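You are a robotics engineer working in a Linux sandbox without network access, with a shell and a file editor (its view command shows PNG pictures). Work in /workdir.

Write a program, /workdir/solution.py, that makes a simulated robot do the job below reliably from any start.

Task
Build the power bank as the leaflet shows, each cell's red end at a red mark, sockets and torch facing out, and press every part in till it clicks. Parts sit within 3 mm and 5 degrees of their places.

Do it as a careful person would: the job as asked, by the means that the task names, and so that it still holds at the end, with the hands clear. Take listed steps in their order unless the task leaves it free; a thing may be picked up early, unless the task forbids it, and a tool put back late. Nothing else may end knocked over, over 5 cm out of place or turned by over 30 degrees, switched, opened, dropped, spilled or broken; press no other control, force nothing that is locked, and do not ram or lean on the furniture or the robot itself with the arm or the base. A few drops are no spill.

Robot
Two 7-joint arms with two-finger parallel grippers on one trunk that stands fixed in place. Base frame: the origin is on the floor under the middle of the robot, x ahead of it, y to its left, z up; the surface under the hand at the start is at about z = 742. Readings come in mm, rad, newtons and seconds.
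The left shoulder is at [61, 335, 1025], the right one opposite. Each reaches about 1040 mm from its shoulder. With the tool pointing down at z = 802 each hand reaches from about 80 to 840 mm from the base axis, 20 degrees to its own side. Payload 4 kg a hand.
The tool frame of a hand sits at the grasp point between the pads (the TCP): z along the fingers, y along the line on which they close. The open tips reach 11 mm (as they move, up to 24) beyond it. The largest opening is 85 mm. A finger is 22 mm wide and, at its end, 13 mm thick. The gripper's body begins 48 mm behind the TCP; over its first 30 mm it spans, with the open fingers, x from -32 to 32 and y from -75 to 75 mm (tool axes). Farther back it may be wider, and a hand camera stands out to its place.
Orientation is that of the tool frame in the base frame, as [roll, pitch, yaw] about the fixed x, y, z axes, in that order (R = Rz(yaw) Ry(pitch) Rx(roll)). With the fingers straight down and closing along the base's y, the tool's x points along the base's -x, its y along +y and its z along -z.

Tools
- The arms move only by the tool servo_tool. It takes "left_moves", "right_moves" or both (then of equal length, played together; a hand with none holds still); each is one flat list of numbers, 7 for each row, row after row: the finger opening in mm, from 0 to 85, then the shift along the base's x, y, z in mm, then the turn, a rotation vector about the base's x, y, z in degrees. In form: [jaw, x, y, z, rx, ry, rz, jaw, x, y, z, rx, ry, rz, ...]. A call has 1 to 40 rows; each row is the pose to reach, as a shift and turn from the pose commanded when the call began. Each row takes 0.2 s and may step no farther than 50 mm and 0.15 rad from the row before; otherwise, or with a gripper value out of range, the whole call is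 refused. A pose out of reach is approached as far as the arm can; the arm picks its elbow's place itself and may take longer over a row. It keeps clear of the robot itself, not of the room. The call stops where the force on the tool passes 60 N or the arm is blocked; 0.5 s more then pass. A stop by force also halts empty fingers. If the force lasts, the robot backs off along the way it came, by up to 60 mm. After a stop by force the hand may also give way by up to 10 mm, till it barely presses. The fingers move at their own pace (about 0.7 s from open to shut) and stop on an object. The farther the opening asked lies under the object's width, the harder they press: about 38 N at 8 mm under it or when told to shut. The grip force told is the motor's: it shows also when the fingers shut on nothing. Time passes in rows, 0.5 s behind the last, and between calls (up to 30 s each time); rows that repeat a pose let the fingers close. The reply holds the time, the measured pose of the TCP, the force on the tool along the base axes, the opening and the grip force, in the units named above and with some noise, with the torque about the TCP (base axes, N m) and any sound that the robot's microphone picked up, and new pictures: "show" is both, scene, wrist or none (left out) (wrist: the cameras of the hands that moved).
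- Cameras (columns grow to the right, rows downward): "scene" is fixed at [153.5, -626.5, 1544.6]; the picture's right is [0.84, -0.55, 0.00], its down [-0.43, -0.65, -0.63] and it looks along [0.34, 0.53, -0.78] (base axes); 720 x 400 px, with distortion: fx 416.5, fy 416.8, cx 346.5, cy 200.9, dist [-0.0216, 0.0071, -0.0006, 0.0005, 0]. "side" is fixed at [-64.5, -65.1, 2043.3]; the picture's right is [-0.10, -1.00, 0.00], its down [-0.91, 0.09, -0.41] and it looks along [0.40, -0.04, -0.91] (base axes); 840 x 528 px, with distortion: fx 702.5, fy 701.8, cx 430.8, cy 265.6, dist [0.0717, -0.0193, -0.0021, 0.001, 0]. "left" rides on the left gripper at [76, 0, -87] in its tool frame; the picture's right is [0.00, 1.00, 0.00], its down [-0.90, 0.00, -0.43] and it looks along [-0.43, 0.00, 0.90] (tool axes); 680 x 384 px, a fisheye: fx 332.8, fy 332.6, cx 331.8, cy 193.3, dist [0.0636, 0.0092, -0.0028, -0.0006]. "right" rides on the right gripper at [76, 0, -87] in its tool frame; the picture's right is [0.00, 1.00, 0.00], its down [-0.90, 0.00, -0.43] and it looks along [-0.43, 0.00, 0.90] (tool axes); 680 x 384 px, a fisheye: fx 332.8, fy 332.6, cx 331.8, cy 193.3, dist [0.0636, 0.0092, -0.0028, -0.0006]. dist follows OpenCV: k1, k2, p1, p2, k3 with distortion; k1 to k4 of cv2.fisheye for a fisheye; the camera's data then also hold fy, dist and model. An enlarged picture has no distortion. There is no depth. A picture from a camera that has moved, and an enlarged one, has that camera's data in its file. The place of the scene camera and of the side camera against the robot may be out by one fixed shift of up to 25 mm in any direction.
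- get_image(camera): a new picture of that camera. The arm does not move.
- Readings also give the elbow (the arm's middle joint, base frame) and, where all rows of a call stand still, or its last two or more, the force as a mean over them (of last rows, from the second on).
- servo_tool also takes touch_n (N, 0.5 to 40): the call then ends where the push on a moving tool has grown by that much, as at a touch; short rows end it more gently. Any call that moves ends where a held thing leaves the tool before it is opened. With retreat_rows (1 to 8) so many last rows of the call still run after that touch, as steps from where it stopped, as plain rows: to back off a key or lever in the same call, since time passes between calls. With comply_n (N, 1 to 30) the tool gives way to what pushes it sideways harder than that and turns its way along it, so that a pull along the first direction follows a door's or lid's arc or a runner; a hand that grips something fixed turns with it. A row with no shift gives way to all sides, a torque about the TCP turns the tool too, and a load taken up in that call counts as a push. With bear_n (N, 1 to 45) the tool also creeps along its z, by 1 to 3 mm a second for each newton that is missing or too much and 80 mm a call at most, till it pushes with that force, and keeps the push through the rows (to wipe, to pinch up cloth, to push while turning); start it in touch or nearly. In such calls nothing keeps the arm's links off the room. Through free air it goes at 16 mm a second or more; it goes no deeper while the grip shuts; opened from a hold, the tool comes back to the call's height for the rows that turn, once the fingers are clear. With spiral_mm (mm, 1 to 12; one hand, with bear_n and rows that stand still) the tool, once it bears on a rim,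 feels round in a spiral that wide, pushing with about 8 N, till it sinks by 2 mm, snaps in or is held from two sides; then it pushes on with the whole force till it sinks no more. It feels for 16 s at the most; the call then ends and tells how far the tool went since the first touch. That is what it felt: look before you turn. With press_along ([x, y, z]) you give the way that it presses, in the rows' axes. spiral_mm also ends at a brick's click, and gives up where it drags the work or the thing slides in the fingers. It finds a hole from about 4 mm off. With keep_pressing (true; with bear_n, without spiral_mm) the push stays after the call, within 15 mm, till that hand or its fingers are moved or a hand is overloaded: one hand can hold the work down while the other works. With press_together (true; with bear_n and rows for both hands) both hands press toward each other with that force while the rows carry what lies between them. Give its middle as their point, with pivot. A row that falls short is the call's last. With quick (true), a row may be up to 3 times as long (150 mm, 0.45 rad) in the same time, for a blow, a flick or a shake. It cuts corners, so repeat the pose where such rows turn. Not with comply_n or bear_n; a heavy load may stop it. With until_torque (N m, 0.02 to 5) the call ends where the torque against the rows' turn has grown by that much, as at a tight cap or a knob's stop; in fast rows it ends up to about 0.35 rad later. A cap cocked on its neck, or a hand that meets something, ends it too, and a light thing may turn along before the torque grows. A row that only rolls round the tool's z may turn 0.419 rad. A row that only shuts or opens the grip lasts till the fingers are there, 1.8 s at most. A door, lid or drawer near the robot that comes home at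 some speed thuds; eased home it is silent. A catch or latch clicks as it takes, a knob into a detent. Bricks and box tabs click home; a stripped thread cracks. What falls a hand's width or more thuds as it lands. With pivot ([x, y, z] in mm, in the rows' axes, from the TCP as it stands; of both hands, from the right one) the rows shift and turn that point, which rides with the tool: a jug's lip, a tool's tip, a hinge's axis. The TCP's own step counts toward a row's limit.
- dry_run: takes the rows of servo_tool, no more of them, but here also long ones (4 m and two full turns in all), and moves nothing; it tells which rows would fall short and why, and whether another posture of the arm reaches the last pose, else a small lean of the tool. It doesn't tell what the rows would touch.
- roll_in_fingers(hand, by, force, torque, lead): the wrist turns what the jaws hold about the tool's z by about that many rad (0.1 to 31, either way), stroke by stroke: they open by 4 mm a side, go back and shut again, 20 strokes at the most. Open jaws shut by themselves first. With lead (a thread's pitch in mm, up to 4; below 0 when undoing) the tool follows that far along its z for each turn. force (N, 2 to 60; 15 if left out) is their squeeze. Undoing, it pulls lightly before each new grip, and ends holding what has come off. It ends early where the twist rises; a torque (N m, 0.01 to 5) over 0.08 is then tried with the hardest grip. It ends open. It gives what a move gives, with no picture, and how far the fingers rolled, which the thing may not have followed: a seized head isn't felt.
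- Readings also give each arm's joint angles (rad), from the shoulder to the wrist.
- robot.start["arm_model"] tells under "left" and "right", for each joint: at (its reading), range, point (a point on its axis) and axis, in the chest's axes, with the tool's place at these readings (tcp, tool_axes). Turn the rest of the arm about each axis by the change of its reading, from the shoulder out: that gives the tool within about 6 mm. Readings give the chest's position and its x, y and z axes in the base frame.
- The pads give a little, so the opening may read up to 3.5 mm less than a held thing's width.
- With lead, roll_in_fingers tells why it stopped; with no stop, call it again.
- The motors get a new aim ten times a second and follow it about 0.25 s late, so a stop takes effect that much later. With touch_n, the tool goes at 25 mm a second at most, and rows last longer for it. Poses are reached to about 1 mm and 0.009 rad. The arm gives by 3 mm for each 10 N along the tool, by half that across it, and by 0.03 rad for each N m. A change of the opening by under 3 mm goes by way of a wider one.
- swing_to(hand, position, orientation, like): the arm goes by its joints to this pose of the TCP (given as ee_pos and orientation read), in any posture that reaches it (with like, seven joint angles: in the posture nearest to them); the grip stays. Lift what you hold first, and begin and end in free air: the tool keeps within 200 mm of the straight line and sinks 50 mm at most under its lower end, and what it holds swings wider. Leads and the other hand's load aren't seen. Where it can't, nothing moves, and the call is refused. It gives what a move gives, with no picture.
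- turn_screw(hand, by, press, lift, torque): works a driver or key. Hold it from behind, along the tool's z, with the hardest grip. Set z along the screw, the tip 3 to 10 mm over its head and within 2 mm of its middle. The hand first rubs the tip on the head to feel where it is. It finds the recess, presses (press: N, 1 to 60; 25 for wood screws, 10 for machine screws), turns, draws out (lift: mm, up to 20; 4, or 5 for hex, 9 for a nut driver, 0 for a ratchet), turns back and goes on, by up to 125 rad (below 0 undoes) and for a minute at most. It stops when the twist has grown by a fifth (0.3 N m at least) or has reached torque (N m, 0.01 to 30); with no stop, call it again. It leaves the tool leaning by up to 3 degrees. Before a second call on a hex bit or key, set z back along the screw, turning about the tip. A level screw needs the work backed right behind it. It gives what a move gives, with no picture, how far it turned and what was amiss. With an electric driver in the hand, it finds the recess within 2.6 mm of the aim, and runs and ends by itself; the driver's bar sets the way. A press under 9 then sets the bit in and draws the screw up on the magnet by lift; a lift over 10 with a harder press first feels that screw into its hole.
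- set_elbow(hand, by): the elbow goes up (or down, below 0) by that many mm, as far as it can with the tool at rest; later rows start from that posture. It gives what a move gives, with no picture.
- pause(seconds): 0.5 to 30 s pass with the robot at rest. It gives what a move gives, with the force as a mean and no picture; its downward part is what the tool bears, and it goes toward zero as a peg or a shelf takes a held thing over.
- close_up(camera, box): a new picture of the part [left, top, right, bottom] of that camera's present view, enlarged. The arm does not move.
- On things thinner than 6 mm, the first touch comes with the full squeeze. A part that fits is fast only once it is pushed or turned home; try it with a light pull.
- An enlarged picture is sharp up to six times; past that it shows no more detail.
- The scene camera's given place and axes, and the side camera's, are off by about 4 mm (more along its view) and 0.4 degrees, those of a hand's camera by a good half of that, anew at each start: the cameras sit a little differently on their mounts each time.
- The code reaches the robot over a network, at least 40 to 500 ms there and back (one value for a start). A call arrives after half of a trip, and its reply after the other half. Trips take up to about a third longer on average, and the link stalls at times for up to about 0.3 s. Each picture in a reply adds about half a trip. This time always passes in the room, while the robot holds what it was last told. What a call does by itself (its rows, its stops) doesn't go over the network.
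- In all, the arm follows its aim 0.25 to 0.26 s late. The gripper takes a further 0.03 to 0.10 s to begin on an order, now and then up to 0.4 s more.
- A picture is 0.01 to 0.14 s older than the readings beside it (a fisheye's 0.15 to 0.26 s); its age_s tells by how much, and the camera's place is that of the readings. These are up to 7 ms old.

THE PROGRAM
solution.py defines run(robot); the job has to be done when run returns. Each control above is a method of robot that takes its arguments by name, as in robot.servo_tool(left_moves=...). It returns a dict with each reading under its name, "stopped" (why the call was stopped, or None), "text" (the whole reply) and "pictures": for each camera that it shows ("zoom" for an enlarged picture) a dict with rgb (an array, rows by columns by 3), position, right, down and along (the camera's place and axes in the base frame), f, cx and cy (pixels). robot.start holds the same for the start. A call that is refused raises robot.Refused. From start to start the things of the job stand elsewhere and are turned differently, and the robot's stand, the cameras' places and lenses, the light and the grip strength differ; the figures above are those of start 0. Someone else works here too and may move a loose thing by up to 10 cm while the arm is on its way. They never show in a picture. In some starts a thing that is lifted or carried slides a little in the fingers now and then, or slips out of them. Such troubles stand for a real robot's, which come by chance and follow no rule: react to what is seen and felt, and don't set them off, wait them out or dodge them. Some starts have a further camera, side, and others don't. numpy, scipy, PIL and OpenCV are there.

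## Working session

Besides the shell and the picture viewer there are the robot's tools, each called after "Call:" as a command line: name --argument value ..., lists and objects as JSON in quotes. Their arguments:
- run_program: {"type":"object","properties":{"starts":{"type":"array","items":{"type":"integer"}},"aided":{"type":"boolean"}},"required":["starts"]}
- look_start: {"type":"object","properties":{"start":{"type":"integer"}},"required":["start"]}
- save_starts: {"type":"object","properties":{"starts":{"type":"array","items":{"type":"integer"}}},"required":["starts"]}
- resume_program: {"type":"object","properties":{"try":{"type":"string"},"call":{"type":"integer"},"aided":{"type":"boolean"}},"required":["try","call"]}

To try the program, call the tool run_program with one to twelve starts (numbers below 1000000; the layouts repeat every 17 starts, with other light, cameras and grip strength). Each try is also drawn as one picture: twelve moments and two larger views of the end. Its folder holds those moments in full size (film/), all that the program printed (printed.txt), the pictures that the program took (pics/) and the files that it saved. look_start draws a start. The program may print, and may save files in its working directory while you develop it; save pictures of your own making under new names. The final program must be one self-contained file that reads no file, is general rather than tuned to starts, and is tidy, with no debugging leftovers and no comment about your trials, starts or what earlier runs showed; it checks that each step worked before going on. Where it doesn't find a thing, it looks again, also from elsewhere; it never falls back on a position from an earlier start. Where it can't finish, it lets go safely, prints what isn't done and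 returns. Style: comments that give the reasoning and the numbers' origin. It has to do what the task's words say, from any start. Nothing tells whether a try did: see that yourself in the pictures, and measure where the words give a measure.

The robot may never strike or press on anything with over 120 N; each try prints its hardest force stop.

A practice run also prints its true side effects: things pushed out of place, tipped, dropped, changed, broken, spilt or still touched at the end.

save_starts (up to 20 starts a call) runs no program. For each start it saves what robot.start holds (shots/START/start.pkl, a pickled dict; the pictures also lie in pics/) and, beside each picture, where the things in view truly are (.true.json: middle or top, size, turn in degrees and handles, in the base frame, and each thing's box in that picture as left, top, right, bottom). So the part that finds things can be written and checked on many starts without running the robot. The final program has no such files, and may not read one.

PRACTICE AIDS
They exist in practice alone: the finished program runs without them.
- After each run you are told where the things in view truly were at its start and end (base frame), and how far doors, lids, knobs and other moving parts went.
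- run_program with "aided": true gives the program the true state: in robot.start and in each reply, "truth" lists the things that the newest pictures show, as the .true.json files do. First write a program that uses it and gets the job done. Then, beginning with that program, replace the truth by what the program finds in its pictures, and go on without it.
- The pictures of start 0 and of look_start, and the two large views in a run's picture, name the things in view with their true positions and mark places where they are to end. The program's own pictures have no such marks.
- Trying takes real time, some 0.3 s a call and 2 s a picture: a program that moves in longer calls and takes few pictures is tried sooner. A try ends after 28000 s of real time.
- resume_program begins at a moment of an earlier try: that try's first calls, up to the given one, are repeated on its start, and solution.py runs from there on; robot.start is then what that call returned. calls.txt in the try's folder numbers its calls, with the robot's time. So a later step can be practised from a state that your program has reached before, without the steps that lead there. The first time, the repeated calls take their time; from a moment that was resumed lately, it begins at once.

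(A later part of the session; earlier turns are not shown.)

View /workdir/tmp/a.png

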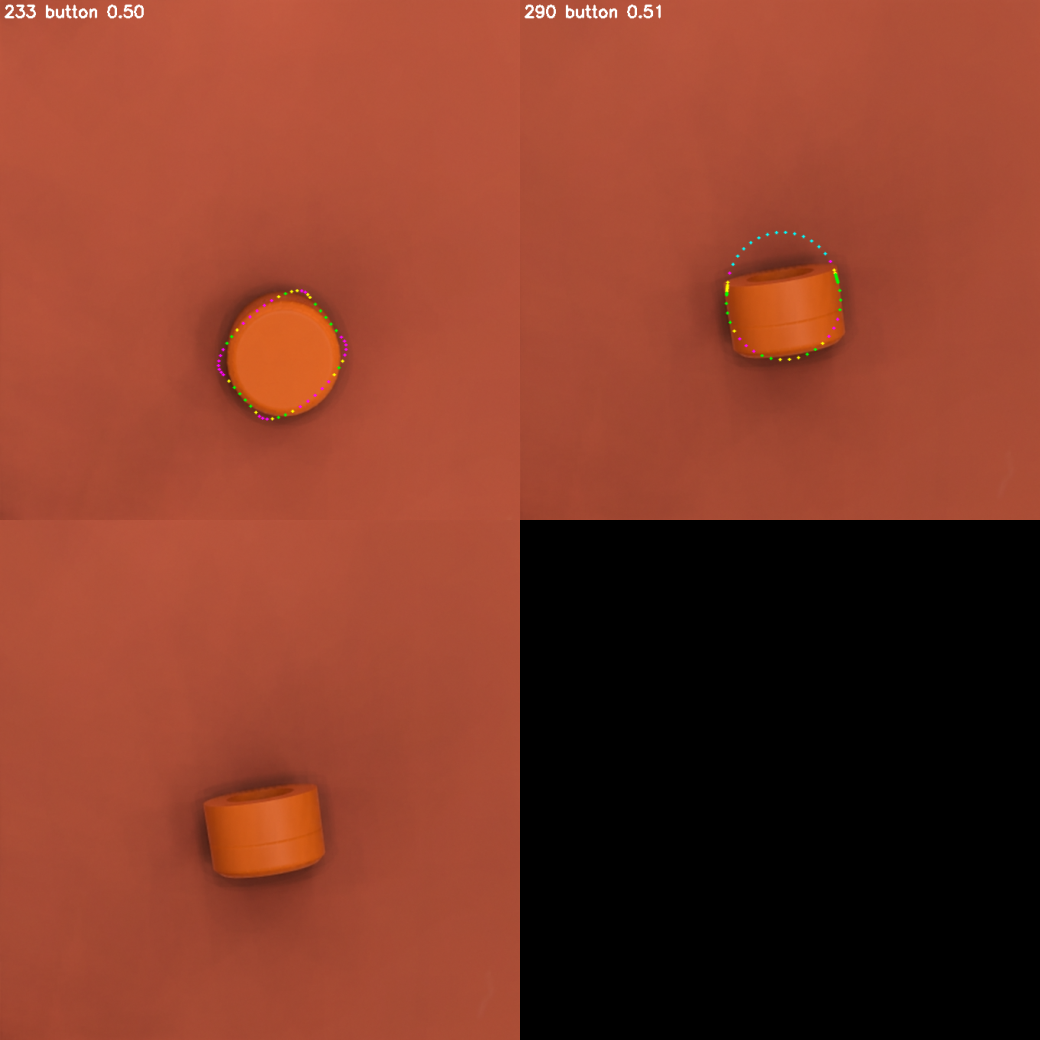

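```bash
cd /workdir; ls; wc -l src/*; cat dev/build.sh; ls runs | tail -20
```

```text
__pycache__
dev
pics
runs
shots
solution.py
src
start0
tmp
   79 src/10_geo.py
  161 src/20_shapes.py
  221 src/30_picture.py
   85 src/40_search.py
  254 src/50_arm.py
  321 src/60_table.py
   92 src/70_grasps.py
  549 src/80_job.py
 1762 total
#!/bin/sh
cd /workdir; if [ "$1" = final ]; then cat src/*.py > solution.py; else cat src/*.py dev/hooks.py $1 > solution.py; fi; python3 -m py_compile solution.py && wc -l solution.py
033_start254
033_start255
033_start256
033_start257
033_start258
033_start259
034_start260
034_start261
035_start262
035_start263
035_start264
035_start265
035_start266
035_start267
035_start268
035_start269
036_start262
036_start265
037_start262
037_start265
```

```bash
cd /workdir; cat src/80_job*
```

```text
# ---------------------------------------------------------------- the job
ATTEMPTS = 12  # for each part


class Job:
    def __init__(self, robot):
        self.arms = [Arm(robot, 'right'), Arm(robot, 'left')]
        self.arm = self.arms[0]  # the one at work; the other waits
        self.table = Table()
        self.mended = 0  # how many of the parts that sprang out have been seen to
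        self.given_up = 0  # and how many of those did not click in again

    @property
    def fastened(self):
        """How many parts have clicked in and not sprung out again, or have been given up."""
        return self.given_up + sum(arm.snaps - arm.pops for arm in self.arms)

    def use(self, arm):
        if arm is not self.arm:
            self.arm.park()
            self.arm = arm

    def too_low(self, T):
        """By how much a tool pose is too low for travel. The empty hand keeps 35 mm
        of room; a load only 9 mm, as it should not fall far if it is lost."""
        arm = self.arm
        lowest = np.array([(x, y * (arm.jaw / 2 + 13), 24) for x in (-11, 11) for y in (-1, 1)])
        if arm.load:
            ends = corners(SHAPES[arm.load[0]])
            lowest = np.vstack([lowest, *(apply(arm.load[1], ends * (share, 1, 1)) for share in (0, 0.5, 1))])
        points = apply(T, lowest)
        return max(0, (self.table.skyline(points) + (9 if arm.load else 35) - points[:, 2]).max())

    def travel(self, goal):
        """Goes to the goal over everything."""
        arm = self.arm
        over = [raised(T, self.too_low(T)) for T in (arm.aim, goal) if self.too_low(T) > 3]
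        arm.go(*over, goal, intrusion=self.table.intrusion, too_low=self.too_low)
        arm.tidy()

    # ------------------------------------------------------------ looking

    def overviews(self, arm, x=450):
        """Moves the arm along its half of the table, from the middle outward.
        From 240 mm up the camera sees the table's whole depth."""
        self.use(arm)
        arm.jaw = 85
        for y in -arm.sign * np.array([40, 170, 300, 430]):
            y = min(y, self.table.left + 80)  # the wall is 300 mm beyond the mat
            self.travel(flat(x, y, self.table.level + 240, 90 * arm.sign) @ DOWN)
            yield

    def search(self):
        """Shows the hand cameras the whole table, three times and each time from elsewhere."""
        arms = sorted(self.arms, key=lambda arm: arm is not self.arm)
        for sweep, x in enumerate((450, 390, 520)):
            for arm in arms:
                for _ in self.overviews(arm, x):
                    yield sweep

    def find_stack(self, depth=1):
        if not any(self.table.spot_stack(self.arm, depth) for _ in self.search()):
            raise Failure('the bottom shell is not to be seen')

    def find(self, kind):
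        for sweep in self.search():
            self.table.scan(self.arm, fallen=kind if sweep else None)
            if self.table.of_kind(kind):
                return
        raise Failure(f'no {kind} is to be seen')

    def feel_level(self):
        """Measures the table's height by a light touch on the bottom shell's cross wall."""
        arm, table = self.arm, self.table
        spot = table.base @ pose((0, 0, CROSS_WALL + fingertip(0)))
        touch = min((spot @ flat(0, 0, 0, turn) @ DOWN for turn in (90, 270)), key=arm.strain)
        arm.jaw = 0
        self.travel(raised(touch, 25))
        felt = arm.feel(raised(touch, -15), force=2, pace=1.2)
        error = arm.tool[2, 3] - touch[2, 3]
        arm.go(raised(arm.aim, 40))
        if not felt:
            raise Trouble('the bottom shell was not felt')
        table.level += error
        table.base = raised(table.base, error)

    def calibrate(self, arm):
        """A hand camera sits a few mm off its stated place. Close-ups of the bottom
        shell from all round, from two heights and from both sides tell by how much."""
        table, views = self.table, []
        self.use(arm)
        arm.jaw = 85
        centre = apply(table.base, (0, 0, 8))
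        bearing = np.degrees(np.arctan2(*(centre - arm.shoulder)[1::-1]))
        for height, roll, aside in ((250, 90, 0), (190, 60, 55), (190, 130, -55), (190, 180, 0),
                                    (190, 230, 55), (190, 300, -55), (250, 270, 0)):
            view = flat(*centre, bearing + roll) @ DOWN @ pose((0.22 * height - 76, aside, 87 - height))
            self.travel(arm.eased(view, centre))
            picture = arm.look(apply(table.base, corners(table.stack)), margin=14)
            views.append((arm.tool, picture))
            table.base = arm.calibrate(table.stack, table.base, views)  # so each view starts from a better guess

    def prepare(self):
        """Calibrates both hands and takes stock of the table."""
        for arm in self.arms:
            arm.wake()
        for arm in self.arms:
            for attempt in range(5):
                try:
                    if attempt or self.table.base is None:
                        self.table.level = LEVEL
                        self.find_stack(depth=4)
                        self.feel_level()
                    self.calibrate(arm)
                    break
                except Trouble as trouble:
                    print('Again, as', trouble)
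            else:
                raise Failure(f'the {arm.side} camera could not be calibrated')
            for _ in self.overviews(arm):
                self.table.scan(arm)

    # ------------------------------------------------------------ picking

    def least_strain(self, kind, *poses):
        """How hard it is for the better arm to hold a part at all these poses in one plain grasp."""
        holds = [holding(kind, grasp) for grasp in itertools.takewhile(lambda g: g.effort < 0.1, grasps_of(kind))]
        return min(sum(arm.strain(T @ hold) for T in poses) for arm in self.arms for hold in holds)

    def plan(self, things, arms, seat):
        """The plainest grasp that has room for the hand and is comfortable for an arm, both where
        the part lies and at its seat; else an interim one. Gives thing, arm and grasp."""
        table, least, choice = self.table, np.inf, None
        unavoidable = self.least_strain(things[0].kind, table.base @ pose(seat))
        for thing in things:
            kind, points = thing.kind, table.obstacles(but=thing)
            points = points[norm(points - thing.pose[:3, 3], axis=1) < 70 + 1.5 * (points[:, 2] - table.level)]
            # The table needs none of the 2 mm that the hand keeps from other things.
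            floor = np.mgrid[-60:61:5, -60:61:5, :1].reshape(3, -1).T + (*thing.pose[:2, 3], table.level - 2)
            points = np.vstack([points, floor])
            for grasp in grasps_of(kind):
                if grasp.effort >= least:
                    break
                pick = thing.pose @ holding(kind, grasp)
                place = table.base @ pose(seat) @ holding(kind, grasp._replace(roll=0, skew=0))
                cost = grasp.effort + 0.2 * table.intrusion(pick) + max(0, tilt_of(pick @ DOWN) - 30)
                cost += place[:3, 0] @ (thing.pose - table.base)[:3, 3] > 0  # it would be carried across the stack
                cost += sum(5 + 3 * (grasp.turn == old.turn) + 3 * (abs(grasp.shift) == abs(old.shift))
                            for old in thing.tried if (grasp.turn - old.turn) % 180 == 0)
                depth = overlap(pick, opening_for(kind, grasp), points) if cost < least else 0
                cost += 2 * depth + 15 * max(0, depth - 1.5)
                for arm in arms if cost < least else ():
                    strain = arm.strain(pick) + 0.2 * arm.strain(backed(pick, 70)) + 2 * (arm is not self.arm)
                    onward = unavoidable if grasp.interim else arm.strain(place)
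                    total = cost + strain + min(onward, unavoidable + REGRIP)
                    if total < least:
                        interim = grasp.interim or onward > unavoidable + REGRIP
                        least, choice = total, (thing, arm, grasp._replace(interim=interim))
        return choice

    def pick(self, kind, seat):
        """Takes up a part of that kind. Gives the thing and the grasp."""
        table = self.table
        if not table.of_kind(kind):
            self.find(kind)
        thing, arm, grasp = self.plan(table.on_top(kind) or table.of_kind(kind), self.arms, seat)
        self.use(arm)

        # The first look is from right above, and takes in the neighbours too.
        arm.jaw = max(opening_for(kind, grasp), 60)
        view = backed(arm.plumb(thing.pose @ holding(kind, grasp)), 90)
        view = min((view @ pose((-back, 0, 0)) for back in (50, 25, 0)), key=arm.strain)
        self.travel(arm.eased(view, thing.pose[:3, 3]))
        first = arm.look(thing.surface, margin=25)
        table.measure(thing, first)
        if thing.on_edge:
            raise Trouble('the button stands on its edge')
        for other in table.loose:
            if other is not thing and other.near(thing):
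                T, match = table.fit_part(other.kind, [other.pose], first, askew=False)
                other.pose = T if match > MATCH else other.pose

        # The second is from just short of the grasp.
        thing, arm, grasp = self.plan([thing], [arm], seat)
        thing.tried.append(grasp)
        hold = holding(kind, grasp)
        arm.jaw = opening_for(kind, grasp)
        self.travel(backed(thing.pose @ hold, 75))
        if arm.feel(backed(thing.pose @ hold, 28), force=5, pace=5):
            raise Trouble(f'the hand met something above the {kind}')
        arm.settle(arm.aim, within=1.2)
        table.measure(thing, arm.look(thing.surface), first)

        goal = thing.pose @ hold
        arm.settle(backed(goal, 28), within=1)
        arm.feel(goal, force=4, pace=3)
        if apply(inverse(goal), arm.tool[:3, 3])[2] < -2.5:
            raise Trouble(f'the fingers met something beside the {kind}')
        arm.grip(0)
        if not -3 < arm.read('opening') - width_of(kind, grasp.turn) < 1.5:
            arm.grip(opening_for(kind, grasp))
            raise Trouble(f'the fingers did not close on the {kind}')

        # The pads centre and square the part; the rest is as it lay.
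        shift = apply(inverse(arm.tool), thing.pose[:3, 3]) - inverse(hold)[:3, 3]
        load = upright(kind, pose(shift * (1, 0, 1)) @ inverse(holding(kind, grasp._replace(skew=0))), (0, 0, -1))
        arm.load, arm.width = (kind, load), float(arm.read('opening'))
        table.loose.remove(thing)
        arm.go(backed(arm.aim, 12 + 2 * abs(grasp.lean)))
        return thing, grasp

    def set_aside(self, bother=lambda T: 0):
        """Lays the load down on the free mat nearby. bother: how hard the next step is from a pose."""
        arm, table = self.arm, self.table
        kind, load = arm.load
        goals = [(cost + 10 * bother(T), T @ inverse(load)) for cost, T in table.free_spots(kind, arm.tool @ load)]
        goal = cheapest((cost + 5 * (arm.strain(T) + table.intrusion(T)), T) for cost, T in goals)
        self.ferry(raised(goal, 32))
        arm.feel(raised(goal, -8), force=3, pace=2.5)
        table.loose.append(Thing(kind, upright(kind, arm.tool @ load)))
        self.let_go()

    def let_go(self):
        arm = self.arm
        arm.load = None
        arm.grip(min(arm.width + 7, 85))
        arm.go(backed(arm.aim, 25))

    def plan_tipping(self, thing):
        """The best way to tip the button where it is. Gives its cost, the arm and the spot with its turn."""
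        points, options = self.table.obstacles(but=thing), []
        x, y, z = apply(thing.pose, (0, 0, 4))
        for arm in self.arms:
            if thing.on_edge:
                heading = np.degrees(np.arctan2(*thing.pose[1::-1, 2]))
                how, spots = FROM_EDGE, [flat(x, y, z - 7.25, heading + turn) for turn in (0, 180)]
            else:  # leaning sideways, the wrist passes neither a limit nor its singular posture
                how, spots = FROM_FACE, [flat(x, y, self.table.level, arm.bearing(thing.pose @ DOWN) + 70 * arm.sign)]
            options += [(sum(arm.strain(T) + self.table.intrusion(T) + 3 * overlap(T, 25, points)
                             for T in tipping(spot, how)) + 2 * (arm is not self.arm), arm, spot) for spot in spots]
        return min(options, key=lambda option: option[0])

    def turn_over(self, thing):
        """Tips the button from one face onto the other, or from its edge onto a face."""
        _, arm, spot = self.plan_tipping(thing)
        self.table.loose.remove(thing)
        self.use(arm)
        width = width_of('button', 0)
        for how in [FROM_EDGE] if thing.on_edge else [FROM_FACE, FROM_EDGE]:
            start, end = tipping(spot, how)
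            arm.jaw = width + 10
            self.travel(raised(start, 20))
            arm.feel(start, force=3, pace=2)
            try:
                arm.grip(0)
                if abs(arm.read('opening') - width) > 2:
                    raise Trouble('the fingers did not close on the button')
                arm.go(raised(start, 12), raised(end, 14))
                arm.feel(raised(end, -4), force=1.5, pace=0.8)
            finally:
                arm.grip(width + 4)
            arm.go(raised(arm.aim, 20))
        self.table.loose.append(Thing('button', spot))

    # ------------------------------------------------------------ placing

    def check_load(self):
        """Measures how the part lies in the fingers now."""
        arm = self.arm
        kind, load = arm.load
        solids = SHAPES[kind]
        picture = arm.look(apply(arm.tool @ load, corners(solids)))
        # The pads leave it free to slide along them and to pivot between them.
        axes = abs(load[:3, :3].T)
        spread = np.r_[axes @ (3, 0.5, 2), axes @ (0.3, 4, 1)]
        # Its top mirrors the hand now, so only its edges count.
        T, match = fit_edges(solids, arm.tool @ load, [picture], spread, NEAR)
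        if match < 0.6:
            slides = [pose((x, 0, z)) for x, z in ((-5, 0), (5, 0), (0, 4))]
            if bounds(solids)[1][0] > 30:  # a long part may also have been tipped by its weight
                slides += [pose((0, 0, abs(pivot) / 8)) @ turned((0, 0, 20), (0, pivot, 0))
                           for pivot in (-40, -26, -12, 12, 26, 40)]
            slid = best(fit_edges(solids, arm.tool @ slide @ load, [picture], spread, NEAR) for slide in slides)
            if slid[1] > match + 0.2:
                T, match = slid
        if match < (0.3 if kind in ('torch', 'button') else 0.55):  # these two are faint against the mat
            raise Trouble(f'the {kind} has moved in the fingers')
        arm.load = kind, upright(kind, inverse(arm.tool) @ T, (0, 0, -1), load[:3, 0])
        if norm(turn_of(inverse(load) @ arm.load[1])) > 15:  # the hand would have to lean too far
            raise Trouble(f'the {kind} has tipped in the fingers')
        if kind == 'cell' and picture.likeness(solids, T) < 0.45:  # about 0.9 if right, 0.2 if reversed
            raise Trouble('the cell is the wrong way round')

    def check_stack(self):
        if not self.table.track_stack(self.arm):
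            raise Trouble('the power bank is not where it was, or does not look right')

    def check_both(self):
        self.check_stack()
        self.check_load()

    def seatings(self, seat):
        """The tool poses that put the load on its seat."""
        kind, load = self.arm.load
        turns = range(0, 360, 30) if kind == 'button' else [0]
        return [self.table.base @ flat(*seat, turn) @ inverse(load) for turn in turns]

    def seated(self, seat):
        arm = self.arm
        return min(self.seatings(seat), key=lambda T: arm.strain(T) + 0.002 * arm.turn_to(T))

    def ferry(self, goal):
        """Travels with the load, as far as can be over the free mat."""
        arm, options = self.arm, []
        here, there = arm.unfold(arm.aim), arm.unfold(goal)
        for cost, point in self.table.detours(arm.load[0], here[:2], there[:2]):
            legs = norm(point - here[:2]), norm(point - there[:2])
            via = arm.fold(np.r_[point, (here + (there - here) * legs[0] / (sum(legs) + 1))[2:]])
            via = raised(via, self.too_low(via))
            stops = [via] if sum(legs) > norm((there - here)[:2]) + 8 else []  # not one on the straight way
            options.append((cost + 10 * len(stops) + 10 * (arm.strain(via) + self.table.intrusion(via)), stops))
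        for stop in cheapest(options) + [goal]:
            self.travel(stop)

    def carry(self, seat):
        """Brings the load beside the power bank, where it does not hide it, and measures both."""
        arm, table = self.arm, self.table
        aside, risk, views = STACK[1] + table.apron + arm.width / 2 + 15, table.risk(arm.load[0]), []
        # The camera sees best what lies about 40 mm along the tool's x.
        for goal, offset in itertools.product(self.seatings(seat), ((40, aside, 0), (40, -aside, 0), (aside, 0, 0))):
            view = pose(table.base[:3, 3] - arm.plumb(goal)[:3, :3] @ offset - goal[:3, 3]) @ goal
            view = arm.eased(raised(view, self.too_low(view)), view[:3, 3])
            view = raised(view, self.too_low(view))
            way = 0.1 * norm((view - arm.aim)[:3, 3]) + 0.02 * arm.turn_to(view)
            views.append((way + view[2, 3] + 15 * risk[table.index(view[:3, 3])]
                          + arm.strain(view) + arm.strain(goal) + table.intrusion(view), view))
        self.ferry(cheapest(views))
        self.check_both()

    def press(self, goal, forces):
        """Pushes toward the goal, harder each time, till something is heard. True if that is a click."""
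        arm, before = self.arm, self.fastened
        sounds = arm.snaps + arm.pops
        for force in forces:
            arm.feel(raised(goal, -4 - force / 2), force, pace=0.8)
            if arm.snaps + arm.pops > sounds:
                break
        return self.fastened > before

    def guide_in(self, kind, goal):
        """Lines a held part up just above its seat and presses it in. True if it clicks."""
        before = self.fastened
        self.arm.feel(raised(goal, 5), force=3, pace=1.5)
        self.arm.settle(raised(goal, 5), within=0.5)
        return self.fastened > before or self.press(goal, HANDLING[kind].forces)

    def place(self, seat):
        """Sets the load on its seat. Large parts are pressed in while they are held;
        the fingers would hinder or drag the others, which are let go just above."""
        arm, kind = self.arm, self.arm.load[0]
        self.travel(raised(self.seated(seat), 22))
        if kind not in DECKS:
            self.check_both()  # seen side by side, the camera's errors cancel
        goal = self.seated(seat)
        over = raised(goal, 16 if kind == 'cell' else 9)
        if arm.feel(over, force=5, pace=4):
            raise Trouble(f'something is in the way of the {kind}')
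        arm.settle(over, within=0.7)
        if kind in DECKS or kind == 'board':
            if not self.guide_in(kind, goal) and arm.tool[2, 3] > goal[2, 3] + 1.5:
                raise Trouble(f'the {kind} does not go in')
        elif kind == 'cell':
            arm.feel(goal, force=3, pace=1.5)
        else:
            arm.feel(raised(goal, 2), force=2, pace=1.2)
            arm.settle(raised(goal, 2), within=0.35)
        self.let_go()

    def press_home(self, kind, seat):
        """Presses on a part with shut fingers. Gives how far above its seat it ends."""
        arm, how = self.arm, HANDLING[kind]
        spot = self.table.base @ pose(np.add(seat, (how.at, 0, how.top + fingertip(0))))
        goal = min((spot @ flat(0, 0, 0, how.turn + turn) @ DOWN for turn in (0, 180)),
                   key=lambda T: arm.strain(T) + 0.1 * arm.turn_to(T))
        goal = arm.eased(goal, apply(goal, (0, 0, fingertip(0))))
        arm.jaw = 0
        over = raised(goal, 14)
        self.travel(over)
        arm.settle(over, within=1)
        self.press(goal, how.forces)
        left = arm.tool[2, 3] - goal[2, 3]
        arm.go(raised(arm.aim, 12))
        return left

    def reseat(self, kind, seat):
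        """A deck that has sprung out does not click in again by a push from above.
        It does once it is gripped, or else lifted a little and pushed home."""
        table, before = self.table, self.fastened
        grasps = [grasp for grasp in grasps_of(kind) if not grasp.interim and not grasp.shift and grasp.gap == 6]
        options = itertools.product(self.arms, grasps)
        arm, grasp = cheapest((arm.strain(table.base @ pose(seat) @ holding(kind, grasp)) + grasp.effort
                               + 2 * (arm is not self.arm), (arm, grasp)) for arm, grasp in options)
        self.use(arm)
        arm.jaw = opening = opening_for(kind, grasp)
        self.travel(raised(table.base @ pose(seat) @ holding(kind, grasp), 110))
        self.check_stack()
        goal = table.base @ pose(seat) @ holding(kind, grasp)
        over = backed(goal, table.height - seat[2] + 10)
        arm.go(over)
        if arm.feel(goal, force=4, pace=3):
            raise Trouble(f'the fingers met something beside the {kind}')
        arm.settle(goal, within=0.6)
        try:
            arm.grip(0)
            if self.fastened <= before:
                arm.go(raised(goal, 15))
                self.guide_in(kind, goal)
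        finally:
            arm.grip(opening)  # the power bank must not go along with the hand
        arm.go(over)

    def mend(self, parts):
        """Makes these parts fast again if one was heard to spring out. The sound does not
        tell which: first come the decks from below, then the parts that lie open on them."""
        pops = sum(arm.pops for arm in self.arms)
        if pops > self.mended:
            on_top = list(itertools.takewhile(lambda part: part[0] not in DECKS, parts[::-1]))
            for kind, seat in [part for part in parts if part[0] in DECKS] + on_top:
                if self.fastened < len(parts):
                    (self.reseat if kind in DECKS else self.press_home)(kind, seat)
            self.mended = pops

    def secure(self, kind, seat):
        """Presses a part in till it clicks, and looks whether the power bank is right with it.
        It gets three rounds: at first it may only slide home, and mending may spring something else."""
        table, mended, left = self.table, self.mended, 0
        for _ in range(3):
            if self.fastened <= len(table.built) and abs(left) < 2:
                left = self.press_home(kind, seat)
            self.mend(table.built + [(kind, seat)])
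        if self.fastened <= len(table.built):
            # Only if something sprang out can the missing click be that of another part.
            if self.mended == mended or not -2 < left < 0.5:
                if left > -2:  # it was felt there, so it is taken out and set anew
                    table.loose.append(Thing(kind, raised(table.base @ pose(seat), left)))
                raise Trouble(f'the {kind} has not clicked in')
            self.given_up += len(table.built) + 1 - self.fastened
        table.add_to_stack(kind, seat)
        arm = self.arm
        arm.jaw = 60
        view = raised(arm.aim @ pose((-20, 0, 0)), 60)
        arm.go(arm.eased(view, view[:3, 3]))
        self.check_stack()

    # ------------------------------------------------------------ the whole

    def recover(self, kind):
        """After trouble: empties the hand and takes stock again, from above the
        place of the trouble and then, if need be, from two sides of the power bank."""
        arm, table = self.arm, self.table
        place = arm.aim[:2, 3]
        if arm.load:
            self.set_aside()
        arm.go(backed(arm.aim, 25))
        arm.go(raised(arm.aim, self.too_low(arm.aim)))
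        arm.jaw, seen = 85, False
        for roll in (arm.unfold(arm.aim)[5], 90, 270):
            view = arm.fold([*place, table.level + 190, 0, 0, np.clip(roll, 50, 310)])
            self.travel(arm.eased(view, view[:3, 3]))
            seen = table.track_stack(arm) or table.spot_stack(arm) or seen
            table.scan(arm, fallen=kind)
            seen = seen or bool(table.on_top(kind))  # which may hide it
            if seen and not table.missing(kind):
                return
            place = (place + 2 * table.base[:2, 3]) / 3
        if not seen and not table.missing(kind):  # else the part may lie on it
            self.find_stack()

    def install(self, attempt):
        """Puts the next part in."""
        table = self.table
        kind, seat = table.todo[0]
        self.mend(table.built)
        if attempt % 2 or self.fastened > len(table.built):
            # A part that has fallen onto a free seat is pressed in there. Gripping it is
            # left to every second attempt, and is ruled out if it has clicked in by itself.
            for thing, (other, place) in itertools.product(table.of_kind(kind), table.todo):
                if (other, place[2]) == (kind, seat[2]) and table.sits(thing, place):
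                    table.loose.remove(thing)
                    return self.secure(kind, place)
        if kind in FITTINGS and attempt and table.missing(kind) and self.press_home(kind, seat) > -2:
            # It has fallen onto its seat, where it passes for the print under it.
            return self.secure(kind, seat)
        for thing in table.of_kind(kind):
            if thing.on_edge:
                return self.turn_over(thing)
        thing, grasp = self.pick(kind, seat)
        if thing.hole_up:
            self.set_aside(lambda T: self.plan_tipping(Thing(kind, T))[0])
            return self.turn_over(table.loose[-1])
        if grasp.interim:
            return self.set_aside(lambda T: self.least_strain(kind, T, table.base @ pose(seat)))
        self.carry(seat)
        self.place(seat)
        self.secure(kind, seat)

    def build(self):
        """Works through the leaflet. A step that goes wrong is begun anew after a fresh look."""
        table, upset = self.table, False
        while table.todo:
            kind, count = table.todo[0][0], len(table.todo)
            for attempt in range(ATTEMPTS):
                try:
                    if upset:
                        self.recover(kind)
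                    upset = False
                    self.install(attempt)
                except Trouble as trouble:
                    print('Again, as', trouble)
                    upset = True
                if len(table.todo) < count:
                    break
            else:
                raise Failure(f'the {kind} could not be put in')

    def withdraw(self):
        """Leaves the hands empty and clear of the table."""
        for _ in range(3):
            try:
                if self.arm.load:
                    self.set_aside()
                return self.arm.park()
            except Trouble as trouble:
                print('Again, as', trouble)


def run(robot):
    job = Job(robot)
    try:
        job.prepare()
        job.build()
        print(f'All parts are in, but {job.given_up} did not stay fast.' if job.given_up
              else 'The power bank is built.')
    except (Trouble, Failure) as cause:
        print(f'Stopped, as {cause}. Not put in:', ', '.join(kind for kind, _ in job.table.todo))
    finally:
        job.withdraw()
```

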